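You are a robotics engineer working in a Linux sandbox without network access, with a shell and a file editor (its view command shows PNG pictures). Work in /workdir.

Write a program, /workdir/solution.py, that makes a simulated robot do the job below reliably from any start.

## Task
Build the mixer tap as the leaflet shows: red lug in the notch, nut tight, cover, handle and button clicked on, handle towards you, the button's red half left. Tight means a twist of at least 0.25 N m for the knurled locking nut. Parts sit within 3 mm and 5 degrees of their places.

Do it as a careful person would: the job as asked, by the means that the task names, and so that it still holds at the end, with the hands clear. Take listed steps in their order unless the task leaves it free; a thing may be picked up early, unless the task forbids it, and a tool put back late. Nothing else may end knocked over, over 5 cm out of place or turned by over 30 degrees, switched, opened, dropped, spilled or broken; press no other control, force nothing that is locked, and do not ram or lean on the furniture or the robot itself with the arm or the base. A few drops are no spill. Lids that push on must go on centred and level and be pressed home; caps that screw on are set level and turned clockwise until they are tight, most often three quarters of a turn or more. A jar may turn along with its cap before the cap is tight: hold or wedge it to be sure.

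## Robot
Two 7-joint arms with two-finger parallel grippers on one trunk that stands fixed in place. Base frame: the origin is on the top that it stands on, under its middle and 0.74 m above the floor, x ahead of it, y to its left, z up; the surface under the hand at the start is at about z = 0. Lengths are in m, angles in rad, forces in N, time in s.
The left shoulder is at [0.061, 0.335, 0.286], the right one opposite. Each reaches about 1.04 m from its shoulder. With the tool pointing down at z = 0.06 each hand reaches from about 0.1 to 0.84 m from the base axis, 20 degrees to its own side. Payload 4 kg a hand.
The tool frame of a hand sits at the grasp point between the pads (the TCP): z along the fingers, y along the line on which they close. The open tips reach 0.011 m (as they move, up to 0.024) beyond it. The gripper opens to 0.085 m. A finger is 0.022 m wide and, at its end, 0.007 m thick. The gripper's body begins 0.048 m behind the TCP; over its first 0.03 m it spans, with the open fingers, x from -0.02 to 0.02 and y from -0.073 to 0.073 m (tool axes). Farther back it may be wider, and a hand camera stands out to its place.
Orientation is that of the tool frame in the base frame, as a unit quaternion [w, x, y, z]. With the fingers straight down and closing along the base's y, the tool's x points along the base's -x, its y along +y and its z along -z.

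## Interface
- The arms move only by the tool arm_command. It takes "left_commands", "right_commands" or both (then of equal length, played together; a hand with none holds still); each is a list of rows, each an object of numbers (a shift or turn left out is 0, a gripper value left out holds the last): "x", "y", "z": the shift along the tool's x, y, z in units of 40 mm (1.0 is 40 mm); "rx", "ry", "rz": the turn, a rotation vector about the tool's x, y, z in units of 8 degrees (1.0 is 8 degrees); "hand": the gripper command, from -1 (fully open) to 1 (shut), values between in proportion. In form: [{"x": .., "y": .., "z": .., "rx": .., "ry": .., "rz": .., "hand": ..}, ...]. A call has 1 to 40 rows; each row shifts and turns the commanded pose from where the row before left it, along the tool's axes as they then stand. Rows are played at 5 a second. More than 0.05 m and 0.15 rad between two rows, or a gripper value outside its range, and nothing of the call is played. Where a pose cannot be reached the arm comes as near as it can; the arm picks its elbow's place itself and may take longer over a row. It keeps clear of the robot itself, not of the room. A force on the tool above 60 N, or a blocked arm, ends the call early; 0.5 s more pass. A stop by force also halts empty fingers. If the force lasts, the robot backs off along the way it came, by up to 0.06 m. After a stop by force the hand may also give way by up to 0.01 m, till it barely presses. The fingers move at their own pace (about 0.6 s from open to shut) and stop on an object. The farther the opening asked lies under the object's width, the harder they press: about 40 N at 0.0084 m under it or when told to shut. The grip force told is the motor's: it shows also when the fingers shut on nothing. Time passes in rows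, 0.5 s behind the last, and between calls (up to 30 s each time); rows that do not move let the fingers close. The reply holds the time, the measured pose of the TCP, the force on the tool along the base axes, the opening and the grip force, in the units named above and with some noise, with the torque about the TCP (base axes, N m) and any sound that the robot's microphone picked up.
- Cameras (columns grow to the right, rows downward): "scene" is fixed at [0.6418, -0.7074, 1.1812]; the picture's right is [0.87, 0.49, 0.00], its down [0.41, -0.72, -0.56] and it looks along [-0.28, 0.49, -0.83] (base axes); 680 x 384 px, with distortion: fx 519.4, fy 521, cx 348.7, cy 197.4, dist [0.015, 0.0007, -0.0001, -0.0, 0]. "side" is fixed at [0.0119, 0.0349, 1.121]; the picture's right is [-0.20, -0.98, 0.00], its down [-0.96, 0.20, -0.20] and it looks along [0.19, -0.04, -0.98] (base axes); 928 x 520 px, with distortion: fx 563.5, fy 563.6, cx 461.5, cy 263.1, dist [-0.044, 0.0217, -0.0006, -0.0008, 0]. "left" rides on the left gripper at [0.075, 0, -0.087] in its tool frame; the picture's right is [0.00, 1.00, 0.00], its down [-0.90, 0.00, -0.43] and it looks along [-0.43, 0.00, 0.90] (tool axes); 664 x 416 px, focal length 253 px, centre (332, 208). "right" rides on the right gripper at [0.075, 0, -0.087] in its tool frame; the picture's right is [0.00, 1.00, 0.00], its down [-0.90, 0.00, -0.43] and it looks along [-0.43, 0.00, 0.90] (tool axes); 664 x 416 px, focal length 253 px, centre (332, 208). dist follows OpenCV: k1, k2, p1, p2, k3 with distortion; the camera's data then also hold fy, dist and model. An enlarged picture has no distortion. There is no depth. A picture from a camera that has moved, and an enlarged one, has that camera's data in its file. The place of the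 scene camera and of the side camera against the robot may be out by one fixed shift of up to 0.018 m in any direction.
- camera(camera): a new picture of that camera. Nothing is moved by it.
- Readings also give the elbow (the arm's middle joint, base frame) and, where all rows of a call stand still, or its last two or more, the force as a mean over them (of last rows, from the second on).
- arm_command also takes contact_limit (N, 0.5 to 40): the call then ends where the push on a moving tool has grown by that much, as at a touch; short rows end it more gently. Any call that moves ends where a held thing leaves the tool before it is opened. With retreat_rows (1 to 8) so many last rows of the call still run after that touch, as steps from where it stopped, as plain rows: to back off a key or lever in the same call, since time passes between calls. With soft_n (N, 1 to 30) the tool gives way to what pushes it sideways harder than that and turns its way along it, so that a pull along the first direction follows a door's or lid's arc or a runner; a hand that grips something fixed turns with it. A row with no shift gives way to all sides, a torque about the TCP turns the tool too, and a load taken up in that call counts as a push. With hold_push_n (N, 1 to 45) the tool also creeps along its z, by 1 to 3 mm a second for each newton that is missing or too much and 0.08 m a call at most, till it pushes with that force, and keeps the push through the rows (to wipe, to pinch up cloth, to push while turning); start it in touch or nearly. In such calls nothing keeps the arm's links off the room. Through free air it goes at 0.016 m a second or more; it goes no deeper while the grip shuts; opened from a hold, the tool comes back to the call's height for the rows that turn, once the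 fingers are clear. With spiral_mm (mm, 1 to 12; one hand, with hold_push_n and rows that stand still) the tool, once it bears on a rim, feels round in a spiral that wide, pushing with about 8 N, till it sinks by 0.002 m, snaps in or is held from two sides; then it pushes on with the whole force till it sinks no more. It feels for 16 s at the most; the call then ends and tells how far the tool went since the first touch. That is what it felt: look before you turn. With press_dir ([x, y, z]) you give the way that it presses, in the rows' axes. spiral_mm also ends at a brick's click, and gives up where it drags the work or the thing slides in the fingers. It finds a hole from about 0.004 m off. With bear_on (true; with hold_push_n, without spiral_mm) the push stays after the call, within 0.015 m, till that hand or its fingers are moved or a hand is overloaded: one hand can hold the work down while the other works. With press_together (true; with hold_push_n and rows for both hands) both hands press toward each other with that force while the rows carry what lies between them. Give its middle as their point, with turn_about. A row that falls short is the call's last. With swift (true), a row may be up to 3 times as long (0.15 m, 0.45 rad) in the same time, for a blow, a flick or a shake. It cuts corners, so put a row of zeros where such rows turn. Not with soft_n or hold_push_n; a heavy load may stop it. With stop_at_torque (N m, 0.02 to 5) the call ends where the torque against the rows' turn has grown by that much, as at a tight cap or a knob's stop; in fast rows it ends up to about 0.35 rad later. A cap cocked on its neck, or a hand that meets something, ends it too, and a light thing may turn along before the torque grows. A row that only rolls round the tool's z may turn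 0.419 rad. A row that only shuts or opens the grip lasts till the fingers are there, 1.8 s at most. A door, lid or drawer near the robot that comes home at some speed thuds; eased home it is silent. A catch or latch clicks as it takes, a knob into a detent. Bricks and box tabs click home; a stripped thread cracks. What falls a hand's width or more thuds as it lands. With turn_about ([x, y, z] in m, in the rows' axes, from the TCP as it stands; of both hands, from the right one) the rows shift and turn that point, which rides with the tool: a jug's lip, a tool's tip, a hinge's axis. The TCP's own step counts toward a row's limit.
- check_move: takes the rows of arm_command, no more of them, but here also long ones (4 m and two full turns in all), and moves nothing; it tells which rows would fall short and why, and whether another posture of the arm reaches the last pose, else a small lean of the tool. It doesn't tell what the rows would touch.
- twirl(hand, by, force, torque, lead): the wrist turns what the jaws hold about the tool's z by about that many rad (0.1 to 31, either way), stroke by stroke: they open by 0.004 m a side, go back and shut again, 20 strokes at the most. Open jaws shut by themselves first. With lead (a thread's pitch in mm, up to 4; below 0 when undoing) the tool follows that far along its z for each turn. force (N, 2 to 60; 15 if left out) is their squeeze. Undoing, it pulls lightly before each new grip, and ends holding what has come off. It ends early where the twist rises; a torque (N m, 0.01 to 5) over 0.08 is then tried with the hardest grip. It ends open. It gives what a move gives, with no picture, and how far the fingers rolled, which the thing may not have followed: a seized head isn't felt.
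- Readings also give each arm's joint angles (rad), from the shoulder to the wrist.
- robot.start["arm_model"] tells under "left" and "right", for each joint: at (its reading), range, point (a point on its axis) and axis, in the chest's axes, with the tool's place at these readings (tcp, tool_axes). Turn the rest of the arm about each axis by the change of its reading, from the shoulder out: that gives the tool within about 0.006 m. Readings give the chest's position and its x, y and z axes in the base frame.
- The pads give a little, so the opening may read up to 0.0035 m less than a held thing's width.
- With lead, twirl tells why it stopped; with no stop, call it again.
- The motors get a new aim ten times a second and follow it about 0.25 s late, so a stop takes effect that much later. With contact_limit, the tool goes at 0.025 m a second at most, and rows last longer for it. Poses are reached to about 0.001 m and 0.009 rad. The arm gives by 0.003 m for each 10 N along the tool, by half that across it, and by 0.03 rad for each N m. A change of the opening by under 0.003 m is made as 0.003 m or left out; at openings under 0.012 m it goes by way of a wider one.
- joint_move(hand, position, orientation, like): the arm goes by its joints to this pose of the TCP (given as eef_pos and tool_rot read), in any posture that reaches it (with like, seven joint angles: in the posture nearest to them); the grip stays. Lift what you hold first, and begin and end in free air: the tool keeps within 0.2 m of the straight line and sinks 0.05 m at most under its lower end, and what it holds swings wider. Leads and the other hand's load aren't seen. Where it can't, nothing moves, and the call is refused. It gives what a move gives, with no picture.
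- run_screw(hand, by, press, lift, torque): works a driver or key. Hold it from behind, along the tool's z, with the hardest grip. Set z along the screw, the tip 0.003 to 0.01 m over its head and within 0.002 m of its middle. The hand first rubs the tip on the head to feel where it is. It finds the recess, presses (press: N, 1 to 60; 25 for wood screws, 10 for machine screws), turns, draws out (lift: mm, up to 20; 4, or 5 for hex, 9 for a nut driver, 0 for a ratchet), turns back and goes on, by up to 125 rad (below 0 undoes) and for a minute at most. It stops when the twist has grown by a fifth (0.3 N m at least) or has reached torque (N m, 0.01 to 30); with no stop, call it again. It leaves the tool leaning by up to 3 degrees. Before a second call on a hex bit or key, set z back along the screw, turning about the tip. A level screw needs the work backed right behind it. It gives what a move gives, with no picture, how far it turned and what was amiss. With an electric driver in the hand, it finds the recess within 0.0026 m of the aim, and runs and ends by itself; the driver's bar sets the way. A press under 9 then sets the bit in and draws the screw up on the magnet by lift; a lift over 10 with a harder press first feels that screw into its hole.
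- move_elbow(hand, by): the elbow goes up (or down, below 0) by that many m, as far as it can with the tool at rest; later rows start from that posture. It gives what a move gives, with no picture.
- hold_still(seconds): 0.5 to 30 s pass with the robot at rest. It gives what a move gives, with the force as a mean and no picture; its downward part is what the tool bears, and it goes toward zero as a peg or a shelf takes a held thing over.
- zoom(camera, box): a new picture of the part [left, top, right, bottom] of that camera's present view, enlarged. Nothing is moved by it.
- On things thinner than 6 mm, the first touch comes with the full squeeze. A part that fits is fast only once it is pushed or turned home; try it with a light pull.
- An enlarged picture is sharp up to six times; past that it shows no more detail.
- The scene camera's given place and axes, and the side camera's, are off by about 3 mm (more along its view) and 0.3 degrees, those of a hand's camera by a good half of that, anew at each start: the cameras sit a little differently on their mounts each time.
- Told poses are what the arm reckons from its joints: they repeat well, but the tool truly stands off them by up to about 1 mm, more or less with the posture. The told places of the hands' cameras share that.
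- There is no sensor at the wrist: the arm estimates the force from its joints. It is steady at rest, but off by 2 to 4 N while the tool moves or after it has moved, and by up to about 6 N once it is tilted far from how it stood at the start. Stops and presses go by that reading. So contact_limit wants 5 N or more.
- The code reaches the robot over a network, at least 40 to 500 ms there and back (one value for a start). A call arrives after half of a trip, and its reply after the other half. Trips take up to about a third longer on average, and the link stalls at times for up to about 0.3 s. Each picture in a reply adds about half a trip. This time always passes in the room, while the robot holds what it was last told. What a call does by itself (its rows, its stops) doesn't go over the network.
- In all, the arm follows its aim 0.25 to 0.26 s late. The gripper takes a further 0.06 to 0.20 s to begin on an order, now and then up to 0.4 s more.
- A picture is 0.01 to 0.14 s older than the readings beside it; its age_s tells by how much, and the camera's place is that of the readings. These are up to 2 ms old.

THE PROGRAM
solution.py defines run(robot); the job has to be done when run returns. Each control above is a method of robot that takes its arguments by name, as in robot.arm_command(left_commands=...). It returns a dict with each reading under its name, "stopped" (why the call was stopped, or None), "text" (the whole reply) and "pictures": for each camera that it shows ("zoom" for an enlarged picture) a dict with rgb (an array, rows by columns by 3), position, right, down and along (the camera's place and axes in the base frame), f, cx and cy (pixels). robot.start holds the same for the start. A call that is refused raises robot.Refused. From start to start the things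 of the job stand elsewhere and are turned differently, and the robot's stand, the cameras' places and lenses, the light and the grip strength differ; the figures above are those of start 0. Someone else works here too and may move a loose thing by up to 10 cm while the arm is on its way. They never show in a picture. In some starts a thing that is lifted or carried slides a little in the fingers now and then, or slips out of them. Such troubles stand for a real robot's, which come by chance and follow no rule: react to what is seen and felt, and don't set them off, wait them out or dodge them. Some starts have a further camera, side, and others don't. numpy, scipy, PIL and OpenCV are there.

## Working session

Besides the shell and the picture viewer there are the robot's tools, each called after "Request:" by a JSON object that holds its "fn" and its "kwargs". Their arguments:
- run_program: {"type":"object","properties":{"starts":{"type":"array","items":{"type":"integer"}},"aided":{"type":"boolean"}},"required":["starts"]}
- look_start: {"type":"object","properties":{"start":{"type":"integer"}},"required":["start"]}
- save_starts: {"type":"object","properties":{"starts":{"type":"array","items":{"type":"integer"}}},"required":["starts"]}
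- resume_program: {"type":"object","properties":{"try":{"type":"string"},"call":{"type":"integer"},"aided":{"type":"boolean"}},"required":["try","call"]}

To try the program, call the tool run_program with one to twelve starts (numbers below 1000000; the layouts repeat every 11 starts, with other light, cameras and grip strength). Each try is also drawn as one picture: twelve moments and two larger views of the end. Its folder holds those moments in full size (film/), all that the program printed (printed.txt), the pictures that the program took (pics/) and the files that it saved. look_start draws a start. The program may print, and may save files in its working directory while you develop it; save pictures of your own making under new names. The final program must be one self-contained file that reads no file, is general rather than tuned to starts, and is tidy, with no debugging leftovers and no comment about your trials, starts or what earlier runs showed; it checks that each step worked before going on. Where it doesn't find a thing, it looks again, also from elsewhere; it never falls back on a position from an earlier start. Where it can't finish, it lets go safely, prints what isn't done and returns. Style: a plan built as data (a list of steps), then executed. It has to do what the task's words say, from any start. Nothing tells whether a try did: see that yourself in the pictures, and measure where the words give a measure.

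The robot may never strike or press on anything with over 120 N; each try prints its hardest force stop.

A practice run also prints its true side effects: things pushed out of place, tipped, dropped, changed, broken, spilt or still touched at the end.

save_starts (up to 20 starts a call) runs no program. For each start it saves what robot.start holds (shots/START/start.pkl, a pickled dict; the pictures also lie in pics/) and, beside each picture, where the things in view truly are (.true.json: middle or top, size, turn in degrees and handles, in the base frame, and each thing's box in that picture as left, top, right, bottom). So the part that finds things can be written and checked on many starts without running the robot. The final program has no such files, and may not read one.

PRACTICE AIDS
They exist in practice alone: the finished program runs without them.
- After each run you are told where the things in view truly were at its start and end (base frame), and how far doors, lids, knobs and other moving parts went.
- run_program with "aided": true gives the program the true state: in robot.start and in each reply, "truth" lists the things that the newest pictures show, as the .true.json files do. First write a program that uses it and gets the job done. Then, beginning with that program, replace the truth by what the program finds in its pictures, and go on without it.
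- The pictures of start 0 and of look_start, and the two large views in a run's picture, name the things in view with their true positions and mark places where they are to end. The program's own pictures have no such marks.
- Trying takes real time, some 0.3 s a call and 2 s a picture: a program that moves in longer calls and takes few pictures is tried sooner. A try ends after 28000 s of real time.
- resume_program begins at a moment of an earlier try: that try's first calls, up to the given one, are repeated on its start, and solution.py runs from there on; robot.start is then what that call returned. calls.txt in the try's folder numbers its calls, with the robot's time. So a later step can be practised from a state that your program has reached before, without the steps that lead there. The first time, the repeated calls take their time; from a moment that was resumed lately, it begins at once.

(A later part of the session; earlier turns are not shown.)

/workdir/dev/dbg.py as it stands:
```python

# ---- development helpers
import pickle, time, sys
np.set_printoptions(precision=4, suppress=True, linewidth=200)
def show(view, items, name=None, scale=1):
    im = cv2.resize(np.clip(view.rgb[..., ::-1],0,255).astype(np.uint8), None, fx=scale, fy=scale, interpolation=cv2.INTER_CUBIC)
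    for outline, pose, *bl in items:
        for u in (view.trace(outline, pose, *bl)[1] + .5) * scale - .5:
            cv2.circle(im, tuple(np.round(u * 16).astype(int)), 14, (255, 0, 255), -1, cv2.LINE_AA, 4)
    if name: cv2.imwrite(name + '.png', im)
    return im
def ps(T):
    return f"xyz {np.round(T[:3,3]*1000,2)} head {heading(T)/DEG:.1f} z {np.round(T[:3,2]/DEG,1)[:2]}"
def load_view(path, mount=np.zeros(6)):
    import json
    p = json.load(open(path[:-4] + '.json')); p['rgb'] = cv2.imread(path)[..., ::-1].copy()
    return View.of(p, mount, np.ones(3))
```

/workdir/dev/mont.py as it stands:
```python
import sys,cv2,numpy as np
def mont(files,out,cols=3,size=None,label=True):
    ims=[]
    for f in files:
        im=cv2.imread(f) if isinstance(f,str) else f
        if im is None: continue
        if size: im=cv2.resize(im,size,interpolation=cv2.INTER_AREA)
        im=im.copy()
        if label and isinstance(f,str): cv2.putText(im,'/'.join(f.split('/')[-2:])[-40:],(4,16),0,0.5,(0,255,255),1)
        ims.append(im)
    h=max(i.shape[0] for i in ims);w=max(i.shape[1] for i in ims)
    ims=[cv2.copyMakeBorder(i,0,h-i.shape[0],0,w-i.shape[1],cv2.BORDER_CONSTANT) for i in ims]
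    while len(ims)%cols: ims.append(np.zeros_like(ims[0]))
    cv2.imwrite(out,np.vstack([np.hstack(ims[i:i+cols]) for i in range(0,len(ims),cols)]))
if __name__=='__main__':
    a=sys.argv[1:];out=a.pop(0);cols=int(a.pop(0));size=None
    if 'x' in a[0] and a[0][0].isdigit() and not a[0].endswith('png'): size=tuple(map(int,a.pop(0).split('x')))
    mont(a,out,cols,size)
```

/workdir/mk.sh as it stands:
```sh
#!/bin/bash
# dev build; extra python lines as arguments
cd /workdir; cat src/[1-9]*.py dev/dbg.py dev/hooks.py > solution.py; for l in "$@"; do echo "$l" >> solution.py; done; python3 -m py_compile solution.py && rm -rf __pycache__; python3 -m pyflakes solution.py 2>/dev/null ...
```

```bash
cd /workdir; ./mk.sh "RESUME=('runs/025_start2',2);STOP=3" "_p=Grip.poses; Grip.poses=lambda s:(lambda g,l:(g[np.abs(l)>0.4],l[np.abs(l)>0.4]) if s.felt else (g,l))(*_p(s))"; sed -n 60,64p runs/025_start2/calls.txt; cat > dev/sum.sh <<'E'
#!/bin/bash
# short view of a run's log
for r in "$@"; do echo "##### $r"; grep -v "^   #\|^      \|^  take\|^    f0.._sighted" $r/printed.txt | cut -c1-150 | awk '/^    f/{printf "%s:%s ", $1,$3; next} {print}' ; done
E
chmod +x dev/sum.sh; dev/sum.sh runs/025_start1 runs/025_start4
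```

```text
60 98.7 s arm_command
61 98.9 s zoom
62 100.3 s arm_command
63 100.4 s zoom
64 102.0 s arm_command
##### runs/025_start1
=== 0 parts found (call 0, t 0, real 1)
  search: xyz [203.66 -48.45   0.  ] head 180.0 z [0. 0.] 
=== 1 tap body measured (call 37, t 70, real 88)
  calib left [-0.4 -0.2  2.9 -1.3 -0.2 -0. ] xyz [203.67 -51.26   0.43] head 180.0 z [0. 0.]
  calib right [-0.   1.   2.8 -0.5 -0.6 -0.3] xyz [205.45 -49.73   0.28] head 180.0 z [0. 0.]
=== 2 gasket on the body (call 63, t 121, real 105)
f011_lying_gasket:0.00 f012_lying_gasket:0.68 f013_still_gasket:0.61 f014_gripped_gasket:0.62   lower to 115.5 -> 117.8
f015_seated_gasket:0.76   inspect gasket -0.5 mm 0.0 deg
=== 3 plinth ring on the gasket (call 85, t 172, real 124)
f016_lying_plinth:0.78 f017_still_plinth:0.86 f018_gripped_plinth:0.75   lower to 109.0 -> 109.1
  lower to 68.3 -> 68.2
f019_seated_plinth:0.88   inspect plinth ring 0.7 mm 0.0 deg
=== 4 lower slide ring on (call 108, t 216, real 142)
f020_lying_slide:0.00 f021_lying_slide:0.72 f022_still_slide:0.69 f023_gripped_slide:0.74   lower to 109.0 -> 108.3
  lower to 74.3 -> 74.3
f024_seated_slide:0.72   inspect slide ring 0.2 mm 0.0 deg
=== 5 room made for the spout (call 130, t 261, real 157)
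=== 6 spout on (call 130, t 261, real 157)
f025_lying_spout:0.38 f026_lying_spout:0.82 f027_still_spout:0.89 f028_gripped_spout:0.73   lower to 109.0 -> 109.0
  lower to 49.5 -> 50.6
f029_seated_spout:0.83   inspect spout -0.5 mm 2.1 deg
f030_seated_spout:0.81   inspect spout -0.2 mm -0.3 deg
=== 7 upper slide ring on (call 166, t 323, real 180)
f031_lying_slide:0.00 f032_lying_slide:0.73 f033_still_slide:0.67 f034_gripped_slide:0.72   lower to 109.0 -> 108.9
f035_seated_slide:0.77   inspect slide ring 1.2 mm 0.0 deg
=== 8 cartridge in, its red lug in the notch (call 188, t 364, real 194)
f036_lying_cartridge:0.55 f037_still_cartridge:0.80 f038_gripped_cartridge:0.42 f039_gripped_cartridge:0.67 f040_gripped_cartridge:0.41   lower to 106.0 -> 114.0
  lower to 77.0 -> 84.3
  lower to 77.0 -> 92.3
  lower to 77.0 -> 87.2
  lower to 77.0 -> 90.3
  lower to 77.0 -> 89.5
cartridge in, its red lug in the notch: the lug doesn't find the notch
f041_gripped_cartridge:0.46 f042_gripped_cartridge:0.66 f043_gripped_cartridge:0.68   lower to 106.0 -> 105.6
  lower to 77.0 -> 80.0
f044_seated_cartridge:0.80   inspect cartridge -0.0 mm 2.2 deg
=== 9 nut tight (call 238, t 442, real 223)
f045_lying_nut:0.63 f046_still_nut:0.68 f047_gripped_nut:0.59   lower to 110.0 -> 113.9
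f048_seated_nut:0.51   inspect nut 5.7 mm 0.0 deg
f049_seated_nut:0.56   inspect nut -0.3 mm 0.0 deg
=== 10 dome cover clicked on (call 269, t 608, real 284)
f050_lying_dome:0.76 f051_still_dome:0.86 f052_gripped_dome:0.73   lower to 106.0 -> 109.0
f053_seated_dome:0.73   inspect dome cover 1.2 mm 0.0 deg
f054_seated_dome:0.73   inspect dome cover -0.2 mm 0.0 deg
=== 11 handle clicked on, towards the robot (call 299, t 661, real 303)
f055_lying_handle:0.75 f056_still_handle:0.60 f057_gripped_handle:0.72 f058_gripped_handle:0.66   lower to 133.5 -> 137.7
f059_seated_handle:0.70   inspect handle 0.1 mm -0.1 deg
f060_seated_handle:0.75   inspect handle 1.4 mm 0.1 deg
=== 12 button clicked on, red half left (call 333, t 729, real 327)
f061_lying_button:0.93 f062_still_button:0.81 f063_gripped_button:0.68   lower to 155.3 -> 157.9
f064_seated_button:0.82   inspect button 1.1 mm -0.1 deg
f065_seated_button:0.60   inspect button -0.2 mm -0.3 deg
=== 13 hands clear (call 365, t 780, real 347)
The tap is built.
##### runs/025_start4
=== 0 parts found (call 0, t 0, real 1)
  search: xyz [206.76 -50.8    0.  ] head 180.0 z [0. 0.] 
=== 1 tap body measured (call 37, t 69, real 88)
  calib left [-0.   1.   2.8 -1.   1.   0.5] xyz [205.31 -51.29   0.28] head 180.0 z [0. 0.]
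  calib right [ 2.2 -2.  -0.  -1.4 -0.4 -0.5] xyz [205.16 -49.66   0.14] head 180.0 z [0. 0.]
=== 2 gasket on the body (call 63, t 118, real 105)
f011_lying_gasket:0.00 f012_lying_gasket:0.76 f013_still_gasket:0.65 f014_gripped_gasket:0.71   lower to 115.5 -> 118.5
f015_seated_gasket:0.86   inspect gasket -0.7 mm -0.0 deg
=== 3 plinth ring on the gasket (call 85, t 166, real 122)
f016_lying_plinth:0.85 f017_still_plinth:0.81 f018_gripped_plinth:0.86   lower to 109.0 -> 108.5
  lower to 68.4 -> 67.6
f019_seated_plinth:0.88   inspect plinth ring -0.1 mm -0.0 deg
=== 4 lower slide ring on (call 107, t 204, real 137)
f020_lying_slide:0.00 f021_lying_slide:0.79 f022_still_slide:0.70 f023_gripped_slide:0.77   lower to 109.0 -> 109.0
  lower to 75.4 -> 75.0
f024_seated_slide:0.79   inspect slide ring 0.2 mm -0.0 deg
=== 5 room made for the spout (call 130, t 242, real 151)
=== 6 spout on (call 130, t 242, real 151)
f025_lying_spout:0.81 f026_lying_spout:0.69 f027_still_spout:0.80 f028_gripped_spout:0.61 f029_gripped_spout:0.62   lower to 109.0 -> 108.6
  lower to 49.5 -> 50.4
f030_seated_spout:0.77   inspect spout 1.8 mm 0.2 deg
=== 7 upper slide ring on (call 155, t 289, real 169)
f031_lying_slide:0.00 f032_lying_slide:0.75 f033_still_slide:0.69 f034_gripped_slide:0.79   lower to 109.0 -> 108.7
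f035_seated_slide:0.81   inspect slide ring 0.7 mm 0.0 deg
=== 8 cartridge in, its red lug in the notch (call 179, t 339, real 185)
f036_lying_cartridge:0.68 f037_still_cartridge:0.77 f038_gripped_cartridge:0.68   lower to 106.0 -> 106.1
  lower to 77.0 -> 80.9
f039_seated_cartridge:0.81   inspect cartridge 0.7 mm -0.2 deg
=== 9 nut tight (call 204, t 387, real 201)
f040_lying_nut:0.59 f041_still_nut:0.65 f042_gripped_nut:0.58   lower to 110.0 -> 114.2
f043_seated_nut:0.57   inspect nut 5.6 mm 0.0 deg
f044_seated_nut:0.46   inspect nut -0.2 mm 0.0 deg
=== 10 dome cover clicked on (call 236, t 557, real 263)
f045_lying_dome:0.98 f046_still_dome:0.96 f047_gripped_dome:0.85   lower to 106.0 -> 109.2
f048_seated_dome:0.90   inspect dome cover 1.3 mm -0.0 deg
f049_seated_dome:0.79   inspect dome cover -0.1 mm -0.0 deg
=== 11 handle clicked on, towards the robot (call 267, t 613, real 289)
f050_lying_handle:0.79 f051_still_handle:0.71 f052_gripped_handle:0.58   lower to 133.5 -> 135.7
f053_seated_handle:0.67   inspect handle -1.3 mm 0.1 deg
f054_seated_handle:0.49   inspect handle 0.1 mm 3.3 deg
=== 12 button clicked on, red half left (call 300, t 677, real 314)
f055_lying_button:0.96 f056_still_button:0.89 f057_gripped_button:0.82   lower to 155.3 -> 158.6
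f058_seated_button:0.93   inspect button 0.5 mm -0.1 deg
f059_seated_button:0.70   inspect button -0.0 mm -0.3 deg
=== 13 hands clear (call 331, t 732, real 335)
The tap is built.
```

Request:
{"fn": "resume_program", "kwargs": {"try": "025_start2", "call": 62}}

```text
start 2: the program ran to its end; ended at 157 s after 35 calls; force stops 0; side effects: none; picture: runs/026_start2/film.png
truly, at the start (base frame, m): base gasket middle [0.238, 0.341, 0.016], turned -94.0 degrees; plinth ring middle [0.321, 0.293, 0.007], turned -143.0 degrees; slide ring middle [0.231, 0.255, 0.016], turned -94.0 degrees; swivel spout middle [0.105, -0.189, 0.025], turned -103.0 degrees; slide ring middle [0.225, 0.17, 0.016], turned -94.0 degrees; valve cartridge middle [0.136, -0.012, 0.036], turned -70.0 degrees; knurled locking nut middle [0.013, 0.151, 0.008], turned -5.0 degrees; dome cover middle [0.329, -0.289, 0.012], turned 167.0 degrees; tap handle middle [0.337, -0.177, 0.017], turned 97.0 degrees; hot and cold button middle [0.4, -0.307, 0.006], turned 163.0 degrees; mixer tap leaflet middle [0.518, 0.094, 0.133], turned -85.0 degrees; tap carton middle [0.63, 0.47, 0.035], turned -86.0 degrees; ring rest middle [0.231, 0.255, 0.007], turned -94.0 degrees
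truly, at the end (base frame, m): base gasket middle [0.256, 0.0, 0.032], turned -99.0 degrees; plinth ring middle [0.321, 0.293, 0.007], turned -143.0 degrees; slide ring middle [0.23, 0.256, 0.016], turned -94.0 degrees; swivel spout middle [0.105, -0.189, 0.025], turned -103.0 degrees; slide ring middle [0.224, 0.17, 0.016], turned -94.0 degrees; valve cartridge middle [0.136, -0.012, 0.036], turned -70.0 degrees; knurled locking nut middle [0.013, 0.151, 0.008], turned -5.0 degrees; dome cover middle [0.329, -0.289, 0.012], turned 167.0 degrees; tap handle middle [0.337, -0.177, 0.017], turned 97.0 degrees; hot and cold button middle [0.4, -0.307, 0.006], turned 163.0 degrees; mixer tap leaflet middle [0.518, 0.094, 0.133], turned -85.0 degrees; ring rest middle [0.23, 0.256, 0.007], turned -94.0 degrees; prop block middle [0.225, -0.323, 0.017], turned -90.0 degrees
6 289.6] F[ 0.6  0.2 -1.2] w85.2 
   #13 t123 r joint0  p[ 175.1 -130.9  370.1] F[-0.1  1.1  0.7] w85.2 
   #15 t127 l joint0  p[276.4  -6.7 289.7] F[ 0.9  0.  -3.1] w6.4 
  take left cost 0.09 yaw 60 lean 24 swivel 0.00
   #16 t129 l arm_c6  p[277.1  -5.9 161.6] F[-1.6 -1.1 -2.4] w6.4 
    f004_gripped_gasket q 0.73 xyz [253.76   4.02 134.51] head -90.4 z [0.3 0.2] | d [-1.   2.7  0. ] 0.4deg
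   #18 t130 l arm_c1  p[277.4  -8.1 149.8] F[-0.3 -0.4 -0.8] w6.4 
   #19 t131 l arm_c1  p[277.9  -9.3 150. ] F[-0.6 -0.5 -1.1] w6.4 
    f005_gripped_gasket q 0.76 xyz [254.27   0.61 122.58] head -89.8 z [-0.2 -0.1] | d [-0.4  0.2 -0.1] 0.2deg
   #21 t132 l arm_c1  p[277.9  -9.2 150. ] F[-0.6 -0.6 -1.1] w6.4 
   #22 t134 l arm_c8 {'contact_limit': 6} p[278.4  -9.1 144.4] F[-1.3 -0.4  3.2] w6.4 
  lower to 115.5 -> 117.3
   #23 t136 l arm_c1 [0.6] p[278.4  -9.  144.4] F[-0.9 -1.2 -1.8] w16.8 
   #24 t137 l arm_c2  p[278.8  -9.1 168. ] F[ 0.2 -0.7 -3.9] w16.8 
    f006_seated_gasket q 0.43 xyz [254.35   0.19 103.21] head -180.0 z [ 0.1 -0.2] | d [-0.  -0.6 73.6] 0.2deg
  inspect gasket 73.6 mm 0.0 deg
   #26 t139 l arm_c5  p[278.1  -8.7 290.2] F[-0.2 -1.3 -4. ] w16.8 
   #27 t141 r joint0  p[  89.4 -162.1  370.1] F[ 1.3 -0.4  0.2] w85.2 
   #29 t144 l joint0  p[254.4   0.3 290. ] F[ 0.6 -0.2 -2.5] w16.8 
  take left cost 0.03 yaw 0 lean 0 swivel 0.00
   #30 t145 l arm_c1 [-0.06] p[254.4   0.3 290. ] F[ 0.5 -0.2 -2.5] w44.8 
   #31 t146 l arm_c4  p[254.8   0.9 153.7] F[-0.4  1.  -1.6] w44.8 
   #32 t147 l arm_c1  p[253.8   0.7 133.9] F[-0.6  2.3  0.7] w44.8 
   #33 t155 l arm_c40 {'contact_limit': 15} p[254.7   1.   89.5] F[ 0.5  0.9 -3.1] w44.8 
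   #34 t157 l arm_c4  p[254.5   1.1 168.2] F[-0.3  1.  -3.4] w44.8 
    f007_seated_gasket q 0.74 xyz [254.61   0.61  29.21] head 179.9 z [-0.2 -0.1] | d [ 0.2 -0.2 -0.4] 0.2deg
  inspect gasket -0.4 mm -0.0 deg
=== 3 plinth ring on the gasket (call 35, t 157, real 36)
=== 4 lower slide ring on (call 35, t 157, real 36)
=== 5 room made for the spout (call 35, t 157, real 37)
=== 6 spout on (call 35, t 157, real 37)
=== 7 upper slide ring on (call 35, t 157, real 37)
=== 8 cartridge in, its red lug in the notch (call 35, t 157, real 37)
=== 9 nut tight (call 35, t 157, real 37)
=== 10 dome cover clicked on (call 35, t 157, real 37)
=== 11 handle clicked on, towards the robot (call 35, t 157, real 37)
=== 12 button clicked on, red half left (call 35, t 157, real 37)
=== 13 hands clear (call 35, t 157, real 37)
The tap is built.
```

```bash
cd /workdir; head -20 runs/026_start2/printed.txt | cut -c1-200; sed -n '/=== 8/,/=== 9/p' runs/025_start1/printed.txt | cut -c1-220;  python3 dev/mont.py my/m.png 3 runs/026_start2/f00[3456]*.jpg runs/025_start1/f03[789]*.jpg runs/025_start1/f04[0123]*.jpg runs/025_start4/f054*.jpg
```

```text
=== 2 gasket on the body (call 0, t 100, real 18)
   #2 t107 l joint0  p[272.8 353.8 289.8] F[-1.5 -2.5 -0.8] w85.2 
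  take left cost 2.40 yaw 57 lean 24 swivel 0.00
   #3 t109 l arm_c1 [0.6] p[272.7 353.7 289.8] F[-1.5 -2.5 -0.8] w17.6 
   #4 t110 l arm_c6  p[272.9 353.3 104.1] F[-1.3 -1.4 -2.5] w17.6 
    f001_lying_gasket q 0.00 xyz [226.57 332.33  -0.21] head -92.7 z [-0.  0.] | d [-9.6 -6.5 -0. ] 0.0deg
    f002_lying_gasket q 0.76 xyz [236.82 341.61  13.64] head 88.9 z [-0. -0.] | d [ 0.6  2.8 -0.2] 178.5deg
   #6 t112 l arm_c4  p[260.  336.   47.7] F[ 0.6 -1.2 -3. ] w17.6 
    f003_still_gasket q 0.67 d [-0.  -0.2 -0.1]
   #8 t114 l arm_c6 {'contact_limit': 6} p[259.1 334.1  40.5] F[ 0.4 -1.8 -2. ] w17.6 stopped in row 6 (left hand): TOUCH
   #9 t116 l arm_c1 [1.0] p[259.1 334.   40.7] F[ 0.3 -2.6 -1.9] w6.4 
   #10 t117 l arm_c5  p[259.5 334.6  75.5] F[ 0.  -1.5 -3.1] w6.4 
   #11 t120 l arm_c9  p[258.1 334.8 290.7] F[ 1.1 -1.2 -4. ] w6.4 
   #12 t121 r arm_c2  p[254.1  -1.6 289.6] F[ 0.6  0.2 -1.2] w85.2 
   #13 t123 r joint0  p[ 175.1 -130.9  370.1] F[-0.1  1.1  0.7] w85.2 
   #15 t127 l joint0  p[276.4  -6.7 289.7] F[ 0.9  0.  -3.1] w6.4 
  take left cost 0.09 yaw 60 lean 24 swivel 0.00
   #16 t129 l arm_c6  p[277.1  -5.9 161.6] F[-1.6 -1.1 -2.4] w6.4 
    f004_gripped_gasket q 0.73 xyz [253.76   4.02 134.51] head -90.4 z [0.3 0.2] | d [-1.   2.7  0. ] 0.4deg
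   #18 t130 l arm_c1  p[277.4  -8.1 149.8] F[-0.3 -0.4 -0.8] w6.4 
=== 8 cartridge in, its red lug in the notch (call 188, t 364, real 194)
   #189 t367 r arm_c5  p[204.1 -50.6 289.4] F[ 0.9 -0.3  0.1] w68.4 
   #191 t372 r joint0  p[250.2 265.5 289.1] F[-0.1 -0.1  0.9] w68.4 
  take right cost 0.31 yaw 117 lean 0 swivel -0.00
   #192 t373 r arm_c1 [0.41] p[250.4 265.2 289.7] F[-0.1  0.2  1.1] w24.7 
   #193 t375 r arm_c4  p[250.4 265.2 151.5] F[0.  0.6 0.4] w24.7 
    f036_lying_cartridge q 0.55 xyz [252.9  266.92   0.35] head 114.7 z [0. 0.] | d [2.3 1.1 0.3] 1.8deg
   #195 t377 r arm_c3  p[253.4 267.  100.9] F[1.3 0.  0.9] w24.7 
    f037_still_cartridge q 0.80 d [-0.2  0.  -0.1]
   #197 t379 r arm_c5 {'contact_limit': 6} p[252.8 267.1  81.5] F[ 2.  -0.1  1. ] w24.7 
   #198 t381 r arm_c1 [1.0] p[252.8 267.1  81.7] F[ 1.9 -0.1  1.2] w9.1 
   #199 t382 r arm_c5  p[253.3 266.9 117.3] F[ 1.4  0.1 -2.5] w9.1 
   #200 t385 r arm_c7  p[253.  267.1 289.6] F[ 0.7 -0.2 -0.5] w9.1 
   #202 t390 r joint0  p[205.2 -50.  289.9] F[ 0.9  0.1 -1.5] w9.1 
  take right cost 0.08 yaw -180 lean 0 swivel -0.00
   #203 t391 r arm_c3  p[205.1 -50.7 216.7] F[ 1.   0.1 -0.6] w9.1 
    f038_gripped_cartridge q 0.42 xyz [200.85 -50.76 132.28] head 179.7 z [ 7.1 -0.1] | d [-4.5 -0.2 -3.1] 7.2deg
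   #205 t393 r arm_c1  p[199.4 -49.5 208.1] F[ 0.2 -1.  -1.4] w9.1 
    f039_gripped_cartridge q 0.67 xyz [209.79 -49.48 126.36] head 179.9 z [-6.7 -0.1] | d [ 4.5 -0.1  2.6] 7.0deg
   #207 t395 r arm_c1  p[205.2 -49.7 205.7] F[ 0.8 -0.3 -1. ] w9.1 
    f040_gripped_cartridge q 0.41 xyz [201.09 -50.21 121.93] head 179.9 z [6.8 0.3] | d [-5.  -0.  -1.4] 6.9deg
   #209 t397 r arm_c1  p[199.7 -50.4 207.4] F[ 0.9 -0.2 -1.4] w9.1 
   #210 t398 r arm_c1  p[199.2 -49.4 206.8] F[ 0.9  0.1 -0.4] w9.1 
   #211 t400 r arm_c9 {'contact_limit': 7} p[199.4 -50.  198. ] F[ 0.4 -0.2  1. ] w9.1 stopped in row 8 (right hand): TOUCH
  lower to 106.0 -> 114.0
   #212 t406 r arm_c2 {'hold_push_n': 7, 'spiral_mm': 4, 'press_dir': [0.11980920482670172, -0.001876739435337523, 0.9927951612935497]} p[197.1 -50.5 179.9] F[1.2 0.  0.4] w8.7 the right tool went since the first touch: 
   #213 t407 r arm_c1  p[197.1 -50.4 179.7] F[ 0.7 -1.7  7.2] w8.7 
   #214 t409 r arm_c8 {'contact_limit': 8} p[199.6 -50.2 168.3] F[ 4.3  1.6 -3.4] w8.7 stopped in row 8 (right hand): TOUCH
  lower to 77.0 -> 84.3
   #215 t411 r arm_c3  p[198.  -50.9 175.9] F[ 8.5  3.8 -6.6] w8.7 
   #216 t412 r arm_c8 {'contact_limit': 8} p[198.1 -50.7 176.2] F[ 1.8  1.9 -0.5] w8.7 stopped in row 4 (right hand): TOUCH
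  lower to 77.0 -> 92.3
   #217 t413 r arm_c1  p[197.9 -50.3 176. ] F[ 4.8 -0.4  0.9] w8.7 
   #218 t416 r arm_c8 {'contact_limit': 8} p[198.9 -50.3 171.2] F[ 4.9 -0.4 -2.8] w8.7 stopped in row 6 (right hand): TOUCH
  lower to 77.0 -> 87.2
   #219 t417 r arm_c2  p[198.4 -51.1 173.7] F[ 7.8  1.5 -7.9] w9.1 
   #220 t418 r arm_c8 {'contact_limit': 8} p[198.6 -51.  174.2] F[1.8 0.1 0.3] w9.1 stopped in row 4 (right hand): TOUCH
  lower to 77.0 -> 90.3
   #221 t420 r arm_c2  p[198.2 -49.8 175.4] F[ 4.5 -1.6 -2.1] w8.7 
   #222 t421 r arm_c8 {'contact_limit': 8} p[198.3 -49.7 173.4] F[ 4.5 -1.3 -0.5] w8.7 stopped in row 4 (right hand): TOUCH
  lower to 77.0 -> 89.5
cartridge in, its red lug in the notch: the lug doesn't find the notch
   #223 t423 r arm_c5  p[197.3 -49.4 290.5] F[ 0.1 -0.1 -1.5] w8.7 
   #225 t425 r joint0  p[197.5 -50.8 289.9] F[ 0.5  0.8 -1.2] w8.7 
  take right cost 0.12 yaw -180 lean 7 swivel -0.00
   #226 t427 r arm_c3  p[196.7 -50.8 219.2] F[0.3 0.3 0.1] w8.7 
    f041_gripped_cartridge q 0.46 xyz [199.13 -50.5  137.05] head 179.9 z [2.2 0.4] | d [-5.9 -0.1  1.6] 2.2deg
   #228 t428 r arm_c1  p[199.9 -50.5 205.3] F[-0.3 -0.3 -0.7] w8.7 
    f042_gripped_cartridge q 0.66 xyz [209.96 -49.63 124.16] head 179.6 z [-6.4 -0.5] | d [4.7 0.2 0.9] 6.6deg
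   #230 t430 r arm_c1  p[204.7 -50.  205.5] F[0.6 0.3 0. ] w8.7 
    f043_gripped_cartridge q 0.68 xyz [205.77 -49.58 124.06] head 179.9 z [ 0.2 -0.1] | d [-0.2  0.5  0.3] 0.5deg
   #232 t432 r arm_c1  p[204.2 -50.3 204.4] F[0.  0.7 0. ] w8.7 
   #233 t435 r arm_c9 {'contact_limit': 7} p[203.9 -50.  187.3] F[ 0.3  0.2 -0.6] w8.7 
  lower to 106.0 -> 105.6
   #234 t436 r arm_c4  p[204.2 -49.7 173.1] F[-1.2  0.2 -0.3] w8.7 
   #235 t439 r arm_c8 {'contact_limit': 8} p[203.7 -49.8 161.7] F[ 0.9 -0.7  0.7] w8.7 stopped in row 8 (right hand): TOUCH
  lower to 77.0 -> 80.0
   #236 t441 r arm_c1 [0.41] p[203.7 -49.8 161.7] F[ 1.  -0.5  0. ] w24.7 
   #237 t442 r arm_c2  p[203.6 -49.5 201.9] F[-0.4  0.3 -0.6] w24.7 
    f044_seated_cartridge q 0.80 xyz [204.46 -49.56  80.25] head -177.8 z [ 0.2 -0.2] | d [-1.   0.2 -0. ] 2.2deg
  inspect cartridge -0.0 mm 2.2 deg
=== 9 nut tight (call 238, t 442, real 223)
```

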